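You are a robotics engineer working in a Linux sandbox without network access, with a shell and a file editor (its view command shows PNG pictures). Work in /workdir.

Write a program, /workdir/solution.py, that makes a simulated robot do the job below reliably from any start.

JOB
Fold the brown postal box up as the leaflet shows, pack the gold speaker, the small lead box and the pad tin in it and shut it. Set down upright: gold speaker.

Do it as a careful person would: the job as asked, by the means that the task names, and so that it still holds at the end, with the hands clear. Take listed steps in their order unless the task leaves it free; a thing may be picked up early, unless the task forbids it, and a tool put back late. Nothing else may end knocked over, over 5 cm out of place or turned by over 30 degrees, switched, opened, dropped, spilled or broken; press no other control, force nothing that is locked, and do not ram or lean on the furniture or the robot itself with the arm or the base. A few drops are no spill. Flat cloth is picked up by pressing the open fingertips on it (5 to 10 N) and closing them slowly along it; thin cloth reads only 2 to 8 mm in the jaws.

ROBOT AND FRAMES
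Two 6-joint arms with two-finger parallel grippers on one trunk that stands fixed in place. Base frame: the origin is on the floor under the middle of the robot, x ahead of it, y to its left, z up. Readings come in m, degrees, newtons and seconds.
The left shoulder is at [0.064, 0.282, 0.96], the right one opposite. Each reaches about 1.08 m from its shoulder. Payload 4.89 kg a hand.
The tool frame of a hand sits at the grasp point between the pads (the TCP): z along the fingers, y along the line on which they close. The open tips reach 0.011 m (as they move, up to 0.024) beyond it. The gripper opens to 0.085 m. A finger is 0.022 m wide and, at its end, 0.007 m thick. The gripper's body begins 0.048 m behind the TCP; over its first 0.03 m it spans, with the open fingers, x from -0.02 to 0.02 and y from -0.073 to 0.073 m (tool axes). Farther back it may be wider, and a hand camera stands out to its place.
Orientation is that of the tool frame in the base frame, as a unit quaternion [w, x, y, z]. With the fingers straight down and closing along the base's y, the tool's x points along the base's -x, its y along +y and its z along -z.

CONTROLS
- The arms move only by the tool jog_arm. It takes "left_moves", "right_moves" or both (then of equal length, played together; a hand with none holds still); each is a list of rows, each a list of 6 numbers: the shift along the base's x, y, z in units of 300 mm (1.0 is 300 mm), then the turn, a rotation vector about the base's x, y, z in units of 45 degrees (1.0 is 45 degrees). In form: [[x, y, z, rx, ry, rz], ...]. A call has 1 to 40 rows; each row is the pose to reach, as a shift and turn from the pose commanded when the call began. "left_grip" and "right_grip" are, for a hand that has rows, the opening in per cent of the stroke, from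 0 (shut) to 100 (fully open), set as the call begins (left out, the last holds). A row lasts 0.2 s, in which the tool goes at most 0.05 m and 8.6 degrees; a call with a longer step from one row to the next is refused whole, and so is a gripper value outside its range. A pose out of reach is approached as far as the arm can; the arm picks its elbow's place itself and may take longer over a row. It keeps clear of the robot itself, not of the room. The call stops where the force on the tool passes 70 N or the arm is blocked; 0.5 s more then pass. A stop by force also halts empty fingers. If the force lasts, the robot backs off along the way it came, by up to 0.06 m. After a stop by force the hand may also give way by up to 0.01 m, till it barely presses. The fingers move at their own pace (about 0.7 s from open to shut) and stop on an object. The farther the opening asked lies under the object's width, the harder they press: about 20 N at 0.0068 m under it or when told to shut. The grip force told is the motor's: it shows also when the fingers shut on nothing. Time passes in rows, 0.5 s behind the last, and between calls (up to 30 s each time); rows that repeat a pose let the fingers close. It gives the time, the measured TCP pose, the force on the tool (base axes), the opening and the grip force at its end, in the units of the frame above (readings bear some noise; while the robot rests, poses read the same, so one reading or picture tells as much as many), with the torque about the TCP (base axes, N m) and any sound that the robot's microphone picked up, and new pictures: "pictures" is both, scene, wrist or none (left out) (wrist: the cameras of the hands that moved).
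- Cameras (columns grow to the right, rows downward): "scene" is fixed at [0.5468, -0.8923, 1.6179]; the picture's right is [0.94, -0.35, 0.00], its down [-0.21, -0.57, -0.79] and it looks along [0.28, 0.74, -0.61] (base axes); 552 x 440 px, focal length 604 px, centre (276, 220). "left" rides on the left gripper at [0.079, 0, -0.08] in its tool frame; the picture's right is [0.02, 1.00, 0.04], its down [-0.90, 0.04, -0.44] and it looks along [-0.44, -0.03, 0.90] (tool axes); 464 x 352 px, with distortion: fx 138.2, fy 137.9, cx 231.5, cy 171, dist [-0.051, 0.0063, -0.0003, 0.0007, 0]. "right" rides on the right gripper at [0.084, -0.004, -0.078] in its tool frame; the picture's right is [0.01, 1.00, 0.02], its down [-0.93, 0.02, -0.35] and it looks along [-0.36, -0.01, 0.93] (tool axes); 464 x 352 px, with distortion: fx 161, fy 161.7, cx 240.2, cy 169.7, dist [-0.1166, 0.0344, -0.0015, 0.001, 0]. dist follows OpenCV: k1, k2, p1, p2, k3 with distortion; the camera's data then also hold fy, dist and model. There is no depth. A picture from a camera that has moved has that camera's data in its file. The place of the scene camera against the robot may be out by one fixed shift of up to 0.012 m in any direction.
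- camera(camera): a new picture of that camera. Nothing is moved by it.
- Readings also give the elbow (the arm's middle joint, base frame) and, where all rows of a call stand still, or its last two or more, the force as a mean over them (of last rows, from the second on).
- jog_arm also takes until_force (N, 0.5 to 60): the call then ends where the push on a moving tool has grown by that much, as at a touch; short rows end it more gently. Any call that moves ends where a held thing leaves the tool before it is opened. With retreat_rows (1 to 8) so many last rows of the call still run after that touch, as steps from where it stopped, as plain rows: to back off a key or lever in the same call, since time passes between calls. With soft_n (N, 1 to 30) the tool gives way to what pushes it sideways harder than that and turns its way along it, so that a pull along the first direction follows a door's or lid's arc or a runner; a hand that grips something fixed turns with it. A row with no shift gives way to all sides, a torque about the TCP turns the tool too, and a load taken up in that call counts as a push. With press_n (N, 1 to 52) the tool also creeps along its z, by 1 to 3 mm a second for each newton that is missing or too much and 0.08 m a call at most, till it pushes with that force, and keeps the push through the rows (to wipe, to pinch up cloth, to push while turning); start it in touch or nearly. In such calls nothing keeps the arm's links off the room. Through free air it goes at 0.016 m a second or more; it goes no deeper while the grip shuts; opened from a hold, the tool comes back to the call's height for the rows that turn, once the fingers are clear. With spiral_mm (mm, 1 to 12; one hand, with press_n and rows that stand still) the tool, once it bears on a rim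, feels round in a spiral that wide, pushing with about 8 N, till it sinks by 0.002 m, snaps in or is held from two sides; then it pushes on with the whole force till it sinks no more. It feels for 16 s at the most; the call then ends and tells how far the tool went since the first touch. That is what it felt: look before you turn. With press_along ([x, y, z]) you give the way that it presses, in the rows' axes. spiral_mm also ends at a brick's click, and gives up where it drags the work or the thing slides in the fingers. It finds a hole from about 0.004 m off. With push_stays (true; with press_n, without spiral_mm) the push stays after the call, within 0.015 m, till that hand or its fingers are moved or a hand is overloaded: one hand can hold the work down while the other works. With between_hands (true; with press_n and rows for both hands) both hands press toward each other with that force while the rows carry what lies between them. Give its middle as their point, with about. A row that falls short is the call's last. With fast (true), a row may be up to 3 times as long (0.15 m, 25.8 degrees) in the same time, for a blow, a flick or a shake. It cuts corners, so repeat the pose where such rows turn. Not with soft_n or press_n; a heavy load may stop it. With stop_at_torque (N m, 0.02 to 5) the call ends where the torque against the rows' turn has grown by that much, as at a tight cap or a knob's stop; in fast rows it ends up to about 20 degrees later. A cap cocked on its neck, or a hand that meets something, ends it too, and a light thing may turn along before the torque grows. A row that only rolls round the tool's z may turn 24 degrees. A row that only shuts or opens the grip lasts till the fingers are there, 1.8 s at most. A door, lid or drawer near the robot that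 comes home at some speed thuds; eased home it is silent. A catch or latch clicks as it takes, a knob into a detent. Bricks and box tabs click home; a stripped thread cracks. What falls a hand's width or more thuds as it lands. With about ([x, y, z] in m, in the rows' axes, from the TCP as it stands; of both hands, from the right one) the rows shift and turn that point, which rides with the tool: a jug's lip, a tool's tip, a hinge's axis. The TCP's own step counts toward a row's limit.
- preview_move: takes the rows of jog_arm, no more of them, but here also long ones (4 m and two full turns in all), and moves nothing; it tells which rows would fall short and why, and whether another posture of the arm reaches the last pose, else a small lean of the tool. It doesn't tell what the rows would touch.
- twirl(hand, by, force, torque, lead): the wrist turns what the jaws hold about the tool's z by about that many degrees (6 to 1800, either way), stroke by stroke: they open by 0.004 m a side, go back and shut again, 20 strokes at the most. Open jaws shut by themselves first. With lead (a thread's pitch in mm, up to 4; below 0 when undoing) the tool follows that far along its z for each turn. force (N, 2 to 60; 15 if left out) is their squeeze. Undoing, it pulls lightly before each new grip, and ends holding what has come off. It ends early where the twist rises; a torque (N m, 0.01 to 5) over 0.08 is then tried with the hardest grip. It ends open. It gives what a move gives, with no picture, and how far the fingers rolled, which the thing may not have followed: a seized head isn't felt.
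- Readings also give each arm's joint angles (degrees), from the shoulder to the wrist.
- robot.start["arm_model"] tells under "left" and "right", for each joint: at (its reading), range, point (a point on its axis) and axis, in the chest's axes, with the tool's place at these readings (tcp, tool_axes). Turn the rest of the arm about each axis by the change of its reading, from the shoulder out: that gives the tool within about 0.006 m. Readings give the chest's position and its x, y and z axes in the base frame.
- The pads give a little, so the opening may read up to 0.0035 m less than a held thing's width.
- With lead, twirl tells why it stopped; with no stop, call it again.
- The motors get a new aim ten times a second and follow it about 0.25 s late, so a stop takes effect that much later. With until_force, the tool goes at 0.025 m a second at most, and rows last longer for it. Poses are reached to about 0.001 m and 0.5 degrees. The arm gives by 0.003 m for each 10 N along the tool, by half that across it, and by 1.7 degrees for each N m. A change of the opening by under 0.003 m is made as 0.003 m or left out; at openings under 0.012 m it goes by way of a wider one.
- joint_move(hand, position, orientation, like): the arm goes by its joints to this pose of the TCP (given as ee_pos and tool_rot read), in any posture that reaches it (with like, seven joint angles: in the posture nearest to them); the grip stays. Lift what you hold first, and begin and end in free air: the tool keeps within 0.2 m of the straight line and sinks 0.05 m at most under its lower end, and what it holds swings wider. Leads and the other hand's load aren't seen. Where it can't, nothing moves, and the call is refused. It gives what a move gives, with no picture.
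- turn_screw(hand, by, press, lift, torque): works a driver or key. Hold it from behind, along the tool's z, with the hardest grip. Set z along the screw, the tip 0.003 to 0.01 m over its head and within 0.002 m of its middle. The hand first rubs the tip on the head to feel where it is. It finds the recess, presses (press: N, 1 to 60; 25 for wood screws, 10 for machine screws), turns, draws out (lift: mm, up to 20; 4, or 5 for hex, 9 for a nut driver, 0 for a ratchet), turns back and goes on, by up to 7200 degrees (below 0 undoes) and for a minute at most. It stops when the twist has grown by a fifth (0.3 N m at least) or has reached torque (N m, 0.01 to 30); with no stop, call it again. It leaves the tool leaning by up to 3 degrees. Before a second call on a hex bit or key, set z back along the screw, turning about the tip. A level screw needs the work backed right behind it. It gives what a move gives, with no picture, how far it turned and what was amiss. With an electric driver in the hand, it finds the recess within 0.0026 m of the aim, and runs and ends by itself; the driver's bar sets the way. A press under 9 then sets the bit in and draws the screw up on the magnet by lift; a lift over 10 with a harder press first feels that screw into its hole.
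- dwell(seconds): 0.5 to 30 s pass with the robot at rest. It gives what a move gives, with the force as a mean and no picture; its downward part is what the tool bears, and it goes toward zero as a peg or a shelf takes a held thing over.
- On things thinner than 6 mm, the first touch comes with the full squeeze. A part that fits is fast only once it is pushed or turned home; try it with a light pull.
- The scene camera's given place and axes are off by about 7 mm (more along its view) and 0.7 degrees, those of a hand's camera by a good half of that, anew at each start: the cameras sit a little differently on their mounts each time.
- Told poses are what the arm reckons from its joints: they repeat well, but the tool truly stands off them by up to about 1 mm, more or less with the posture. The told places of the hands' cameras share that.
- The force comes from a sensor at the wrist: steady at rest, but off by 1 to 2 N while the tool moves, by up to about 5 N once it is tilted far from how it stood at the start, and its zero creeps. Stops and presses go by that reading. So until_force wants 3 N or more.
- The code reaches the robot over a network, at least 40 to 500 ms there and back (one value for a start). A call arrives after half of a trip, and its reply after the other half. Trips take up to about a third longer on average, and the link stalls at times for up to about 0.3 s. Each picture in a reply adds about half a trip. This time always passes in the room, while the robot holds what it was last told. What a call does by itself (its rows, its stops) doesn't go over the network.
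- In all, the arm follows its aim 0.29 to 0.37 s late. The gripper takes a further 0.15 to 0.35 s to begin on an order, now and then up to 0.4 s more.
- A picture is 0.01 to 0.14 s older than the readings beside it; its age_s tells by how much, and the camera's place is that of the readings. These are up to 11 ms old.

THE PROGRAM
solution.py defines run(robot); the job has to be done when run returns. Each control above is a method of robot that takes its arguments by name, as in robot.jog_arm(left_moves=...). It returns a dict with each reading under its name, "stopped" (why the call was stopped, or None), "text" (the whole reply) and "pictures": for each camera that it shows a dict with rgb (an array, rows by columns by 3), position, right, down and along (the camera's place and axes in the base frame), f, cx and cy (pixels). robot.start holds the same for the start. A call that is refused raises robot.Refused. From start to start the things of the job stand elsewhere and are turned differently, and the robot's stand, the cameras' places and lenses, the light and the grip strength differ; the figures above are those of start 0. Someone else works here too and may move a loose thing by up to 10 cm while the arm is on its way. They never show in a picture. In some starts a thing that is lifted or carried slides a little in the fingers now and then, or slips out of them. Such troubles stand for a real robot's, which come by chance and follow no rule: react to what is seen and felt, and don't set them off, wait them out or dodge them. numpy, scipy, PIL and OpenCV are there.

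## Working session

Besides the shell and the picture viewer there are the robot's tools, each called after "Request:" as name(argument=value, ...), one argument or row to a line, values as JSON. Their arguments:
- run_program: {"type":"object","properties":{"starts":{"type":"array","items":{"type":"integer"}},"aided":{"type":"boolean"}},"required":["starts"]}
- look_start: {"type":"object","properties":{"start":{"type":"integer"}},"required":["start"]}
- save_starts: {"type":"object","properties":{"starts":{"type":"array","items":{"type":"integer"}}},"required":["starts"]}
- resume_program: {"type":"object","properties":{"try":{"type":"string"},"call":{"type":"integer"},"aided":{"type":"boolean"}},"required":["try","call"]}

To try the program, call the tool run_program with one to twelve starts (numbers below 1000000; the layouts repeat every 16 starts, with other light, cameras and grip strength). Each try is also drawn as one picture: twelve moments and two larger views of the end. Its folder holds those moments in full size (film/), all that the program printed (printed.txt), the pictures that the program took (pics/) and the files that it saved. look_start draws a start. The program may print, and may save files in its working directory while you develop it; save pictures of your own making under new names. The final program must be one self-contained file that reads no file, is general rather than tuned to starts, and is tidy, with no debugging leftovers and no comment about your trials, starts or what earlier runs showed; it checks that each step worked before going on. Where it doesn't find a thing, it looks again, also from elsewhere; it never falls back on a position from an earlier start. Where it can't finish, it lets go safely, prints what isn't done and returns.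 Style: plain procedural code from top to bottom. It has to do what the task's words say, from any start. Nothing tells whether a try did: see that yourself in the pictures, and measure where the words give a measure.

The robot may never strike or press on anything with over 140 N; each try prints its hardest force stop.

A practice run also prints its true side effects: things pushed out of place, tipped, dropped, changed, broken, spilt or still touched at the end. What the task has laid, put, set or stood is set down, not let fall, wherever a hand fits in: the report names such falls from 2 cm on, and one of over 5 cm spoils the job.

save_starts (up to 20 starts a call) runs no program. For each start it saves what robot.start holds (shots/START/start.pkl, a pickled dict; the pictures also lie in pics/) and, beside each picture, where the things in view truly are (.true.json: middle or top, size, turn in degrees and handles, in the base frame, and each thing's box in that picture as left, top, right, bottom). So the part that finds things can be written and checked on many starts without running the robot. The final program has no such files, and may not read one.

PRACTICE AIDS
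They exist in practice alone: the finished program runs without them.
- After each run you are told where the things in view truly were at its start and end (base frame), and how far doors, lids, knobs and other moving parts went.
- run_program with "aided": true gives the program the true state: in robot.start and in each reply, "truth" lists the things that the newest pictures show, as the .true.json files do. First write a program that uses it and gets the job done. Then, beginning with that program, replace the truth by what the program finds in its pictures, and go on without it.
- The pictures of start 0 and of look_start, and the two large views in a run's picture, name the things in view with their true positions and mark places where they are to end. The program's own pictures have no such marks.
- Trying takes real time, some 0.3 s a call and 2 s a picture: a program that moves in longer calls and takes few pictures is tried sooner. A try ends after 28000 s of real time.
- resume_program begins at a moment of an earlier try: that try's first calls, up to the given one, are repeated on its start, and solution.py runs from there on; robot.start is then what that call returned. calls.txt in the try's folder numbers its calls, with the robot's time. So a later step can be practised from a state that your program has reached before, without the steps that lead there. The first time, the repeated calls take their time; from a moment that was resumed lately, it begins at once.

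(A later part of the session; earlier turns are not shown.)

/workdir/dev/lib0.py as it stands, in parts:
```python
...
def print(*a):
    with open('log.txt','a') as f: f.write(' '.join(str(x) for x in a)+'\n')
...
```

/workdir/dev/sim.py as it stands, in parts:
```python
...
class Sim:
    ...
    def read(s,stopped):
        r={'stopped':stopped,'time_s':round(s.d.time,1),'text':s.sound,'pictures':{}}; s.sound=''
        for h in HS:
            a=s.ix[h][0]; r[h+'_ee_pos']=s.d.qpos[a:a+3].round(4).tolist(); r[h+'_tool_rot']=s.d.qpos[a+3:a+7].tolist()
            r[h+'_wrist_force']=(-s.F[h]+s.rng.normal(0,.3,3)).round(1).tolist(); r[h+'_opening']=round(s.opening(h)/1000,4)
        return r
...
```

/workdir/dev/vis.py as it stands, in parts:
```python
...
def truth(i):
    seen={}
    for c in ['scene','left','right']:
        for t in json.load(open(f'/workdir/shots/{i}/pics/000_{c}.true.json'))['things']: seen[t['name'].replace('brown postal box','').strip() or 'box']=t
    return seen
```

```bash
cd /workdir && cat dev/e2.py && cat dev/e3.py && cat dev/e4.py && cat dev/v.py && cat dev/l.sh dev/ed.py dev/m.py
```

```text
def run(robot):
    job=aided_job(robot,13)
    hold_down(job,'right',0,-job.W/2+20)
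    fold_side(job,-1,162); fold_side(job,1,168); peek(job)
    fold_ear(job,'left',1,1); fold_ear(job,'left',-1,1)
    hold_down(job,'left',0,job.W/2-15,38)
    fold_ear(job,'right',1,-1); fold_ear(job,'right',-1,-1); peek(job,'right')
    roll_front(job); peek(job,'right')
    move(job,'right',[job.aim['right']],30,rest=3)
    move(job,'right',[up(job.aim['right'],100)]); peek(job,'right'); peek(job)
def run(robot):
    job=resumed_job(robot,209,139,61,536,123.7,734,0.5)
    hold_rim(job); shut_lid(job); job.robot.dwell(seconds=20); peek(job)
def run(robot):
    job=aided_job(robot,layout_of(robot))
    P=lambda x,y,z,a: shift(x,y,z)@fingers(85,a)
    move_hands(job,{h:[up(job.aim[h],1111-job.aim[h][2,3]),P(580,y,1100,270)] for h,y in zip(HANDS,(480,-140))},rest=1)
    photograph(job,'left'); photograph(job,'right')
    move_hands(job,{'left':[P(580,170,1100,270)],'right':[P(450,-330,1100,180)]},rest=1); photograph(job,'left')
    x,y,z=transform(job.box,[0,40,0]); x=min(x,760)
    for dy,h,a in (0,150,270),(60,230,180),(-60,230,180),(0,230,90):
        move(job,'left',[P(x,y+dy,z+h,a)],rest=1); photograph(job,'left')
    move(job,'left',[job.box@shift(0,0,15)@fingers(0,180)],0,rest=2); press(job,'left',np.array([0,0,-1]),8,14,25); log('z',measured(job,'left')[2,3]-tip_length(0)-3,job.box[2,3])
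    move(job,'left',[P(x,y,z+230,180),P(450,450,1100,180)],85)
    move(job,'right',[P(min(x,700),min(y,100),1100,180),P(min(x,700),min(y,100),z+180,270)],rest=1); photograph(job,'right')
    T=job.robot.T; c=1000*np.array(T['small lead box']['centre']); x=min(c[0],800)
    move(job,'right',[P(x,c[1]+60,z+300,180)],rest=1); photograph(job,'right')
    move(job,'right',[P(x-20,c[1]+40,z+130,180)],rest=1); photograph(job,'right')
import sys,pickle,json,time; sys.path.insert(0,'/workdir/dev')
import vis
exec(''.join(open(f'/workdir/dev/{n}.py').read() for n in ('core','see','steps')))
HALF=0.5
_H = [61, 63, 59.5, 58.5, 64.5, 63.5, 59.5, 62.5, 60, 58.5, 59, 58, 59.5, 61, 59, 63.5]
np.set_printoptions(precision=2,suppress=True,linewidth=200)
def tjob(i):
    b=vis.truth(i)['box']; job=SimpleNamespace(L=b['size'][0]*1000,W=b['size'][1]*1000,H=_H[i%16],mount={h:np.zeros(6) for h in HANDS},height_doubt=.5)
    job.box=shift(b['centre'][0]*1000,b['centre'][1]*1000,(b['centre'][2]*1000-1.5+sum(b['foot_top_z'])*1000-3)/3)@turn('z',b['yaw']); return job
def start_views(i):
    p=pickle.load(open(f'/workdir/shots/{i}/start.pkl','rb'))['pictures']; return {h:make_view(h,p[h]) for h in p}
def overlay(job,view,folds,z=2,m=None):
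    im=cv2.resize(np.uint8(view.image[:,:,::-1]),None,fx=z,fy=z,interpolation=cv2.INTER_CUBIC)
    for b in borders(faces(job,folds)[1::2]):
        p=project(job,view,b); p=p[p[:,0]!=-999]
        if len(p): cv2.polylines(im,[np.int32(((p+.5)*z-.5)*16)],True,(0,0,255),1,cv2.LINE_AA,4)
    if m is not None:
        for p in m[1]: cv2.circle(im,tuple(np.int32((p+.5)*z)),1,(0,255,0),-1)
    return im
def grid(ims,cols):
    while len(ims)%cols: ims.append(ims[0]*0)
    cv2.imwrite('/workdir/tmp/a.png',np.vstack([np.hstack(ims[k:k+cols]) for k in range(0,len(ims),cols)]))
import glob,os
def run_views(d):
    out=[]
    for p in sorted(glob.glob(f'/workdir/runs/{d}/pics/*.png')):
        n,h=os.path.basename(p)[:-4].split('_')
        if int(n) and h!='scene': v=make_view(h,vis.load(p[:-4])); v.n=int(n); v.path=p[:-4]; out.append(v)
    return out
d=$(ls -d /workdir/runs/*|tail -1); [ -n "$R" ] && d=$(ls -d /workdir/runs/$R*)
python3 - $d/log.txt "$@" <<'P'
import sys,re
last={}; lb=None; out=''
for l in open(sys.argv[1]):
    l=l.rstrip()
    if ' travel ' in l and 'stopped' not in l and 'short' not in l and len(l)<70: continue
    if ' None ' in l:
        m=re.search(r'box (\[.*?\] \S+ \S+)',l); s=''
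        if m and m[1]!=lb: lb=m[1]; s+=' '+lb.replace(' 0.','').replace('[0.','[')
        for k,v in re.findall(r' ([a-z]+)(-?\d+)(?= |$)',l):
            if abs(int(v)-last.get(k,0))>1: last[k]=int(v); s+=f' {k}{v}'
        out+=' >'+s
    else: out+='\n'+(l if 'h' in sys.argv[2:] else re.sub(r' [lr] \[[-0-9,]*\]','',l))
print(out)
P
ls $d/pics/*.png | xargs -n1 basename | sed 's/.png//;s/_right/r/;s/_left/l/;s/_scene/s/' | tr '\n' ' '
import re,sys
# usage: ed.py file < new function definitions (replace same-named, else append)
path=sys.argv[1]; s=open(path).read()
for new in re.findall(r'^def .*?(?=^def |\Z)',sys.stdin.read(),re.S|re.M):
    name=new[4:new.index('(')]; m=re.search(r'^def '+name+r'\(.*?(?=^def |\Z)',s,re.S|re.M)
    body='' if new.strip().endswith('DELETE') else new.strip('\n')+'\n\n\n'
    s=s[:m.start()]+body+s[m.end():] if m else s.rstrip('\n')+'\n\n\n'+body
open(path,'w').write(s.rstrip('\n')+'\n')
import sys,cv2,numpy as np,glob
# usage: m.py run cols scale name...
run=sorted(glob.glob('/workdir/runs/*'))[-1] if sys.argv[1]=='-' else glob.glob(f'/workdir/runs/{int(sys.argv[1]):03d}_*')[0]
cols=int(sys.argv[2]); sc=float(sys.argv[3]); ims=[]
for n in sys.argv[4:]:
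    n,*crop=n.split(':')
    fs=sorted(glob.glob(f'{run}/film/{int(n[1:]):02d}_*.png') if n[0]=='f' else glob.glob(f'{run}/pics/{int(n):03d}_*.png') if n.isdigit() else glob.glob(f'{run}/{n}'))
    for f in fs:
        im=cv2.imread(f)
        if crop: x0,y0,x1,y1=map(int,crop[0].split(',')); im=im[y0:y1,x0:x1]
        im=cv2.resize(im,(int(464*sc),int(352*sc)),interpolation=cv2.INTER_CUBIC if sc*464>im.shape[1] else cv2.INTER_AREA); cv2.putText(im,f.split('/')[-1][:-4],(3,14),0,.45,(0,0,255)); ims.append(im)
while len(ims)%cols: ims.append(ims[0]*0)
cv2.imwrite('/workdir/tmp/a.png',np.vstack([np.hstack(ims[k:k+cols]) for k in range(0,len(ims),cols)]))
```

```bash
cd /workdir && ls runs tmp dev && cat tmp/v4.py tmp/v5.py tmp/v2.py dev/vis.py && ls runs/033*/ runs/034_start0 && cat dev/arm.py
```

```text
dev:
aid.py
arm.py
b.sh
core.py
e1.py
e2.py
e3.py
e4.py
ed.py
l.sh
lib0.py
m.py
see.py
sim.py
steps.py
steps_v1.py
t.py
v.py
vis.py

runs:
002_start6
003_start6
004_start6
005_start6
006_start6
007_start6
009_start13
010_start13
011_start13
012_start13
013_start13
014_start13
015_start13
016_start13
017_start13
018_start13
019_start13
020_start13
021_start13
022_start13
023_start13
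024_start13
025_start13
026_start13
027_start13
028_start13
029_start13
030_start13
031_start13
032_start13
033_start13
034_start0
034_start12
034_start14
034_start2
034_start7
034_start9

tmp:
a.png
b.png
f.sed
m0.png
m1.png
o1
o2
t1.py
t2.py
t3.py
t4.py
t5.py
v1.py
v2.py
v3.py
v4.py
v5.py
exec(open('/workdir/dev/v.py').read())
ims=[]
for i in (0,2,7,9,12,14):
    job=tjob(i); V=run_views(f'034_start{i}')[:3]; t=time.time(); T=np.r_[job.box[:3,3],heading(job.box),job.L,job.W,job.H]
    job.L,job.W,job.H=200,130,61; job.box=shift(500,200,755); job.height_doubt=20
    sc=search_box(job,V,{},range(0,360,5)); t1=time.time()-t
    n=fit_box(job,V,{},calibrate=True); map_table(job,V)
    print(i,round(sc,2),n,len(job.debug[1]),np.r_[job.box[:3,3],heading(job.box),job.L,job.W,job.H]-T,job.edge_angle,-job.depth[0,150].round(),round(t1,1),round(time.time()-t,1))
    C=table_cells(job.box[2,3]); R=[sample(balanced(v),project(job,v,C)) for v in V]; Y=C[...,1:2]
    im=np.uint8(np.clip(200*np.where(Y>320,R[0],np.where(Y>0,R[2],R[1])),0,255))[:,:,::-1].copy()
    im[job.taken>0,2]=255; im[job.taken>0,:2]//=2; im[abs(job.depth)<3]=(0,255,0)
    ims.append(cv2.resize(im[::-1,::-1],None,fx=2,fy=2))
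grid(ims,3)
exec(open('/workdir/dev/v.py').read())
for i in (0,2,7,9,12,14):
    job=tjob(i); V=run_views(f'034_start{i}'); fit_box(job,V[2:8],{},calibrate=True); T={**vis.truth(i+16),**vis.truth(i)}
    for name in ITEMS:
        c=1000*np.array(T[name]['centre']); o=[]
        for k,span in (1,250),(-2,250),(-2,70),(-1,70):
            p=spot_item(job,V[k],name,c+[13.3,-7.7,0],span)
            o.append(f'{job.debug:.2f} '+('None' if p is None else f"{(p[:2,3]-c[:2]).round(0)}"+('' if ITEMS[name].round else f" {(heading(p)-T[name]['yaw']+180)%360-180:.0f}")))
        spot_item(job,V[1],name,job.box[:3,3]+[150,150,0],250)
        print(i,name[:5],' | '.join(o),'false %.2f'%job.debug)
exec(open('/workdir/dev/v.py').read())
S={}
for i in (0,2,7,9,12,14):
    job=tjob(i); V=run_views(f'034_start{i}'); t=time.time(); T=np.r_[job.box[:3,3],heading(job.box),job.L,job.W,job.H]; V=V[2:8]
    job.L,job.W,job.H=200,130,61
    n=fit_box(job,V,{},calibrate=True)
    print(i,n,len(job.debug[1]),job.debug[1].std().round(2),T[4:],np.r_[job.box[:3,3],heading(job.box),job.L,job.W,job.H]-T,job.mount['left'],round(time.time()-t,1))
    P=panels(job,{}); lab=[(n if isinstance(n,str) else n[0]+(str(n[2]) if len(n)>2 else ''),k) for n,(f,o) in P.items() for _ in (0,1) for k in range(len(o)) for _ in range(12)]
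    pts=np.vstack(borders(faces(job,{}))); k=0
    for v,(idx,seen,nr) in zip(V,job.debug[0]):
        e=job.debug[1][k:k+len(idx)]; k+=len(idx)
        J=np.array([((project(job,v,pts[idx]+d)-project(job,v,pts[idx]))*nr).sum(1) for d in ([1,0,0],[0,1,0])]); sc=np.linalg.norm(J,axis=0)
        for j,ee in zip(idx,-e/sc): S.setdefault(lab[j],{}).setdefault(i,[]).append(ee)
for l,d in sorted(S.items()):
    if len(d)==6 and min(map(len,d.values()))>8: print(l,np.array([np.median(v) for v in d.values()]))
import numpy as np, cv2, json, pickle
def load(p):
    c=json.load(open(p+'.json')); c={k:(np.array(v) if isinstance(v,list) else v) for k,v in c.items()}
    c['rgb']=cv2.imread(p+'.png')[:,:,::-1].copy(); return c
def project(c,P):
    d=P-c['position']; z=d@c['along']; zz=np.maximum(z,1e-6); x=d@c['right']/zz; y=d@c['down']/zz
    ok=z>0.01
    if 'dist' in c:
        k1,k2,p1,p2,k3=c['dist']; r2=x*x+y*y; ok&=r2<6; r2=np.minimum(r2,10); g=1+k1*r2+k2*r2*r2+k3*r2**3
        x,y=x*g+2*p1*x*y+p2*(r2+2*x*x),y*g+p1*(r2+2*y*y)+2*p2*x*y
    return np.stack([c['f']*x+c['cx'],c.get('fy',c['f'])*y+c['cy']],-1),ok
def rect(c,o,yaw,xr,yr,res):
    a=np.radians(yaw); X,Y=np.meshgrid(np.arange(xr[0],xr[1],res),np.arange(yr[1],yr[0],-res))
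    P=np.stack([o[0]+X*np.cos(a)-Y*np.sin(a),o[1]+X*np.sin(a)+Y*np.cos(a),o[2]+0*X],-1)
    uv,ok=project(c,P); uv[~ok]=-10
    return cv2.remap(c['rgb'],uv[...,0].astype('f4'),uv[...,1].astype('f4'),cv2.INTER_CUBIC)
def truth(i):
    seen={}
    for c in ['scene','left','right']:
        for t in json.load(open(f'/workdir/shots/{i}/pics/000_{c}.true.json'))['things']: seen[t['name'].replace('brown postal box','').strip() or 'box']=t
    return seen
runs/033_start13/:
calls.txt
film
film.png
log.txt
pics
printed.txt
solution.py

runs/034_start0:
calls.txt
film
film.png
log.txt
pics
printed.txt
solution.py
"""IK along the replica's track: reach, joint limits, arm-arm clearance."""
import numpy as np, pickle, cv2
AM=pickle.load(open('/workdir/shots/13/start.pkl','rb'))['arm_model']; J=[0,1,3,4,5,6]; CH=np.array([0,0,.96])
def fk(h,q):
    m=AM[h]; R=np.eye(3); t=np.zeros(3); P=[];A=[]
    for k,j in enumerate(J):
        p=np.array(m['point'][j]); a=np.array(m['axis'][j]); P.append(R@p+t); A.append(R@a)
        r=cv2.Rodrigues(a*np.radians(q[k]-m['at'][j]))[0]; t=t+R@(p-r@p); R=R@r
    return R@m['tcp']+t+CH,R@np.array(m['tool_axes']).T,np.array(P)+CH,np.array(A)
def ik(h,q,p,R):
    q=np.array(q,float); lim=np.array(AM[h]['range'])[J]
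    for it in range(30):
        p0,R0,P,A=fk(h,q); e=np.r_[p-p0,cv2.Rodrigues(R@R0.T)[0][:,0]*.3]
        if np.abs(e).max()<1e-4: break
        Jm=np.vstack([np.cross(A,p0-P).T,A.T*.3]); dq=np.degrees(Jm.T@np.linalg.solve(Jm@Jm.T+1e-5*np.eye(6),e))
        q=np.clip(q+dq*min(1,15/np.abs(dq).max()),lim[:,0],lim[:,1])
    return q,np.linalg.norm(e)
def balls(h,q):
    p,R,P,A=fk(h,q); out=[]
    def cap(n,a,b,r):
        for u in np.linspace(0,1,int(np.linalg.norm(b-a)/.015)+2): out.append((n,a+(b-a)*u,r))
    T=lambda *v: p+R@np.array(v)/1000
    off=A[1]*((P[1]-P[2])@A[1])
    cap('upper',P[1],P[2]+off,.06); cap('fore',P[2],P[3],.045); cap('w1',P[3]-(P[4]-P[3])*.2,P[4],.045); W=T(0,0,-242)
    cap('w2',P[4]-(W-P[4])*.3,W,.045); cap('w3',T(0,0,-270),T(0,0,-110),.042)
    cap('cam',T(80,0,-95),T(95,0,-95),.026); cap('knuckle',T(0,-48,-66),T(0,48,-66),.022); cap('finger',T(0,0,12),T(0,0,-20),.013); cap('foll',T(0,-22,-32),T(0,22,-32),.019)
    return [o[0] for o in out],np.array([o[1] for o in out]),np.array([o[2] for o in out])
def report(s,marks):
    """marks: list of (time,name): a line for each span ending there"""
    q={h:np.array(AM[h]['at'])[J] for h in AM}; T=[f[0] for f in s.frames]; k=0
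    for t1,name in marks:
        best=(9,'',0); st={h:dict(err=0,el=999,elx=0,j6=0,j5=999,xmax=0,xmin=9,z=9) for h in AM}
        while k<len(T) and T[k]<=t1:
            B={}
            for h in AM:
                p,R,o=s.frames[k][4][h]; q[h],e=ik(h,q[h],p,R); d=st[h]; B[h]=b=balls(h,q[h]); n=np.array(b[0])
                low=(b[1][:,2]-b[2]<s.z+.27)&(n!='upper')
                d.update(err=max(d['err'],e),el=min(d['el'],q[h][2]),elx=max(d['elx'],q[h][2]),j6=max(d['j6'],abs(q[h][5])),j5=min(d['j5'],q[h][4],180-q[h][4]),z=min(d['z'],(b[1][:,2]-b[2])[(n!='finger')&(n!='foll')].min()-s.z))
                if low.any(): d.update(xmax=max(d['xmax'],(b[1][low,0]+b[2][low]).max()),xmin=min(d['xmin'],(b[1][low,0]-b[2][low]).min()))
            a,b=B['left'],B['right']; D=np.linalg.norm(a[1][:,None]-b[1],axis=2)-a[2][:,None]-b[2]; i,j=np.unravel_index(D.argmin(),D.shape)
            if D[i,j]<best[0]: best=(D[i,j],a[0][i]+'~'+b[0][j],T[k])
            k+=1
        print(f'{name:12s} gap {best[0]*1000:.0f} {best[1]}@{best[2]:.1f}',*[f"| {h[0]} {'ERR%.0f '%(d['err']*1000) if d['err']>.001 else ''}el{d['el']:.0f}-{d['elx']:.0f} j6:{d['j6']:.0f} j5:{d['j5']:.0f} x{d['xmin']:.2f}-{d['xmax']:.2f} z{d['z']*1000:.0f}" for h,d in st.items()])
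```

View /workdir/start0/pics/000_scene.png

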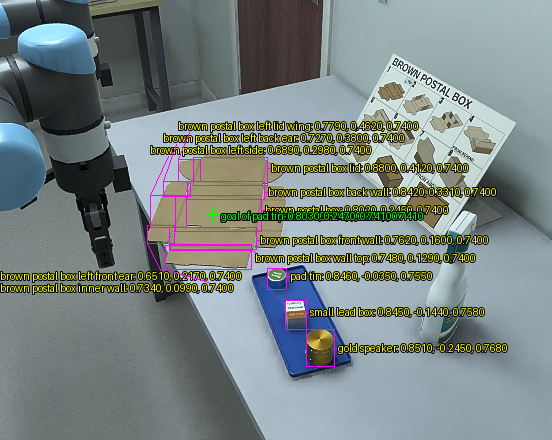

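```bash
cd /workdir && python3 tmp/v4.py && echo OK
```

```text
0 0.74 717 718 [-2.66 -2.3  -0.45  0.03  1.48  0.04 -0.98] 5.5 646.0 0.6 1.1
2 0.83 836 836 [ 0.75 -2.21 -2.59 -0.24 -0.06  0.36  0.2 ] 3.0 312.0 0.5 1.0
7 0.81 924 924 [-1.81  3.12  1.93 -0.01  1.35  0.21 -0.44] -4.0 305.0 0.5 1.0
9 0.76 845 847 [-3.5  -0.07 -1.28  0.39  0.19 -0.   -0.24] 4.0 620.0 0.5 1.0
12 0.64 982 986 [ 2.25 -4.28  1.42 -0.17  0.85  0.05 -1.17] 1.0 267.0 0.5 1.0
14 0.74 951 953 [-0.52  0.13 -2.8  -0.27  0.24  0.45  0.69] 1.5 196.0 0.5 1.0
OK
```

View /workdir/tmp/a.png

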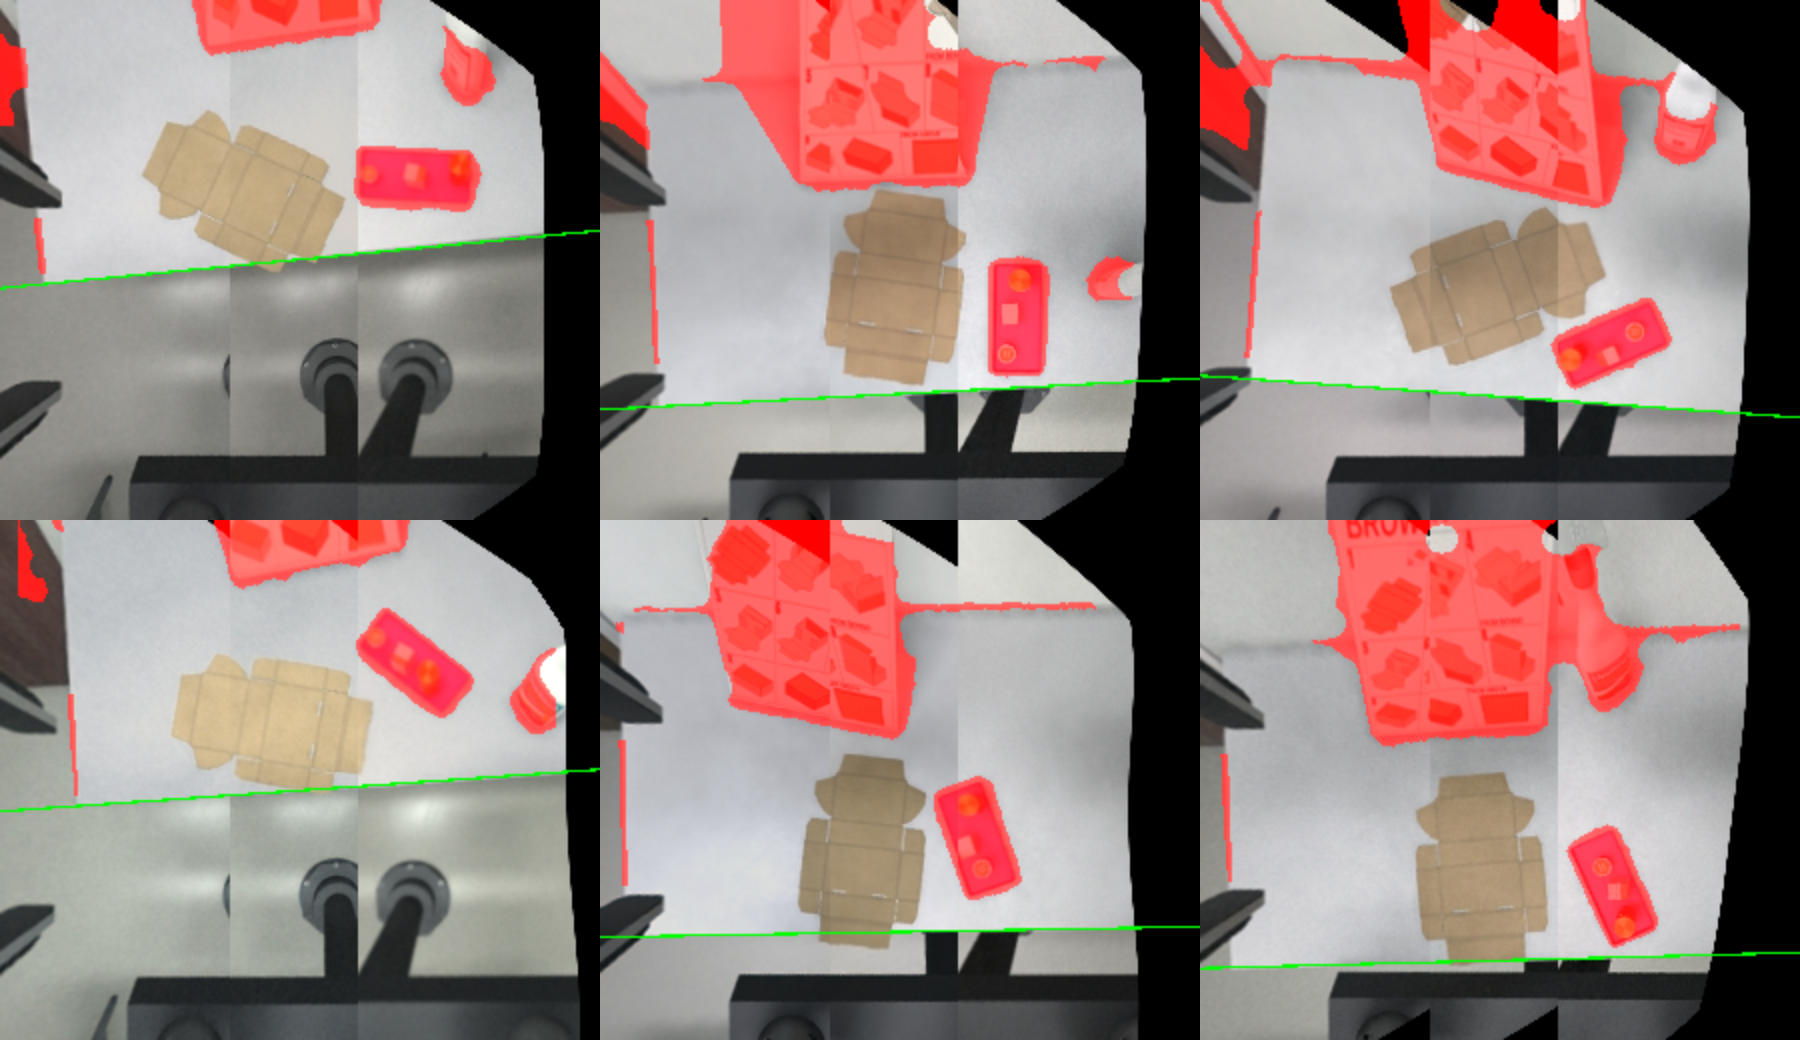

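```bash
cd /workdir && python3 - <<'P'
exec(open('/workdir/dev/v.py').read())
for i in range(16):
    T={**vis.truth(i+16),**vis.truth(i)}
    o=[]
    for n,t in T.items():
        if n in ('box',) or not any(w in n for w in ('wall','ear','side','lid')):
            o.append(f"{n[:12]}({t['centre'][0]*1000:.0f},{t['centre'][1]*1000:.0f},{t.get('yaw',0):.0f})")
    print(i,' '.join(o))
print(T['gold speaker'],T['small lead box'])
P
```

```text
0 box(802,245,-25) gold speaker(851,-245,43) small lead b(845,-144,-14) pad tin(846,-35,138) order tray(852,-139,177)
1 box(489,56,-64) gold speaker(480,-190,146) small lead b(564,-212,-76) pad tin(642,-177,-130) order tray(569,-187,107) spray bottle(522,-475,-133)
2 box(532,164,-98) gold speaker(593,-158,11) small lead b(516,-132,-90) pad tin(421,-122,178) spray bottle(591,-387,109) order tray(502,-145,-91)
3 box(506,142,-58) gold speaker(364,-133,-70) small lead b(436,-160,12) pad tin(523,-150,6) postal box l(922,173,-101) spray bottle(839,-209,-8)
4 box(503,137,-81) gold speaker(526,-134,-94) small lead b(477,-213,-127) pad tin(455,-267,-150) spray bottle(687,-329,-142) order tray(492,-196,-20)
5 box(449,295,-7) gold speaker(370,-54,20) small lead b(472,-65,177) pad tin(534,-55,-69) spray bottle(886,-78,-83) order tray(463,-51,84)
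6 box(479,227,-106) gold speaker(584,-137,31) small lead b(534,-93,112) pad tin(448,-70,-2) order tray(524,-110,-128) postal box l(903,305,-82) spray bottle(801,-327,-148)
7 box(567,203,-160) gold speaker(420,-53,83) small lead b(419,-131,-157) pad tin(476,-195,-88) spray bottle(944,-308,75) order tray(442,-134,24)
8 box(692,125,-83) gold speaker(824,-157,-170) small lead b(974,-98,101) pad tin(876,-127,27)
9 box(786,165,-10) gold speaker(879,-179,-98) small lead b(933,-116,-118) pad tin(983,-53,111) spray bottle(828,-432,-143) order tray(939,-140,142)
10 box(640,178,-110) gold speaker(588,-179,41) small lead b(590,-110,18) pad tin(623,-49,-42) order tray(608,-120,152)
11 box(488,158,-129) gold speaker(538,-166,-14) small lead b(479,-152,77) pad tin(415,-103,130) spray bottle(610,-425,-81) order tray(476,-136,-123) postal box l(917,176,-93)
12 box(417,247,-96) gold speaker(583,-41,-23) small lead b(484,-28,-69) pad tin(433,-64,-59) postal box l(898,344,-101) order tray(499,-40,-71)
13 box(471,124,1) gold speaker(519,-324,175) small lead b(567,-264,167) pad tin(578,-160,141) spray bottle(705,-524,-171) order tray(559,-258,168)
14 box(379,193,-85) gold speaker(316,-170,-6) small lead b(386,-154,2) pad tin(439,-115,21) spray bottle(877,-131,-55) postal box l(865,260,-86) order tray(383,-135,114)
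15 box(505,265,-64) gold speaker(596,-143,-105) small lead b(566,-72,71) pad tin(562,6,-163) order tray(581,-87,-170) spray bottle(832,-267,-165)
{'name': 'gold speaker', 'centre': [0.596, -0.143, 0.76], 'size': [0.047, 0.047, 0.049], 'yaw': -105.0, 'tilt': 0, 'foot_top_z': [0.736, 0.785], 'box': [169, 108, 197, 138]} {'name': 'small lead box', 'centre': [0.566, -0.072, 0.751], 'size': [0.036, 0.046, 0.03], 'yaw': 71.0, 'tilt': 0, 'foot_top_z': [0.736, 0.766], 'box': [207, 85, 233, 117]}
```

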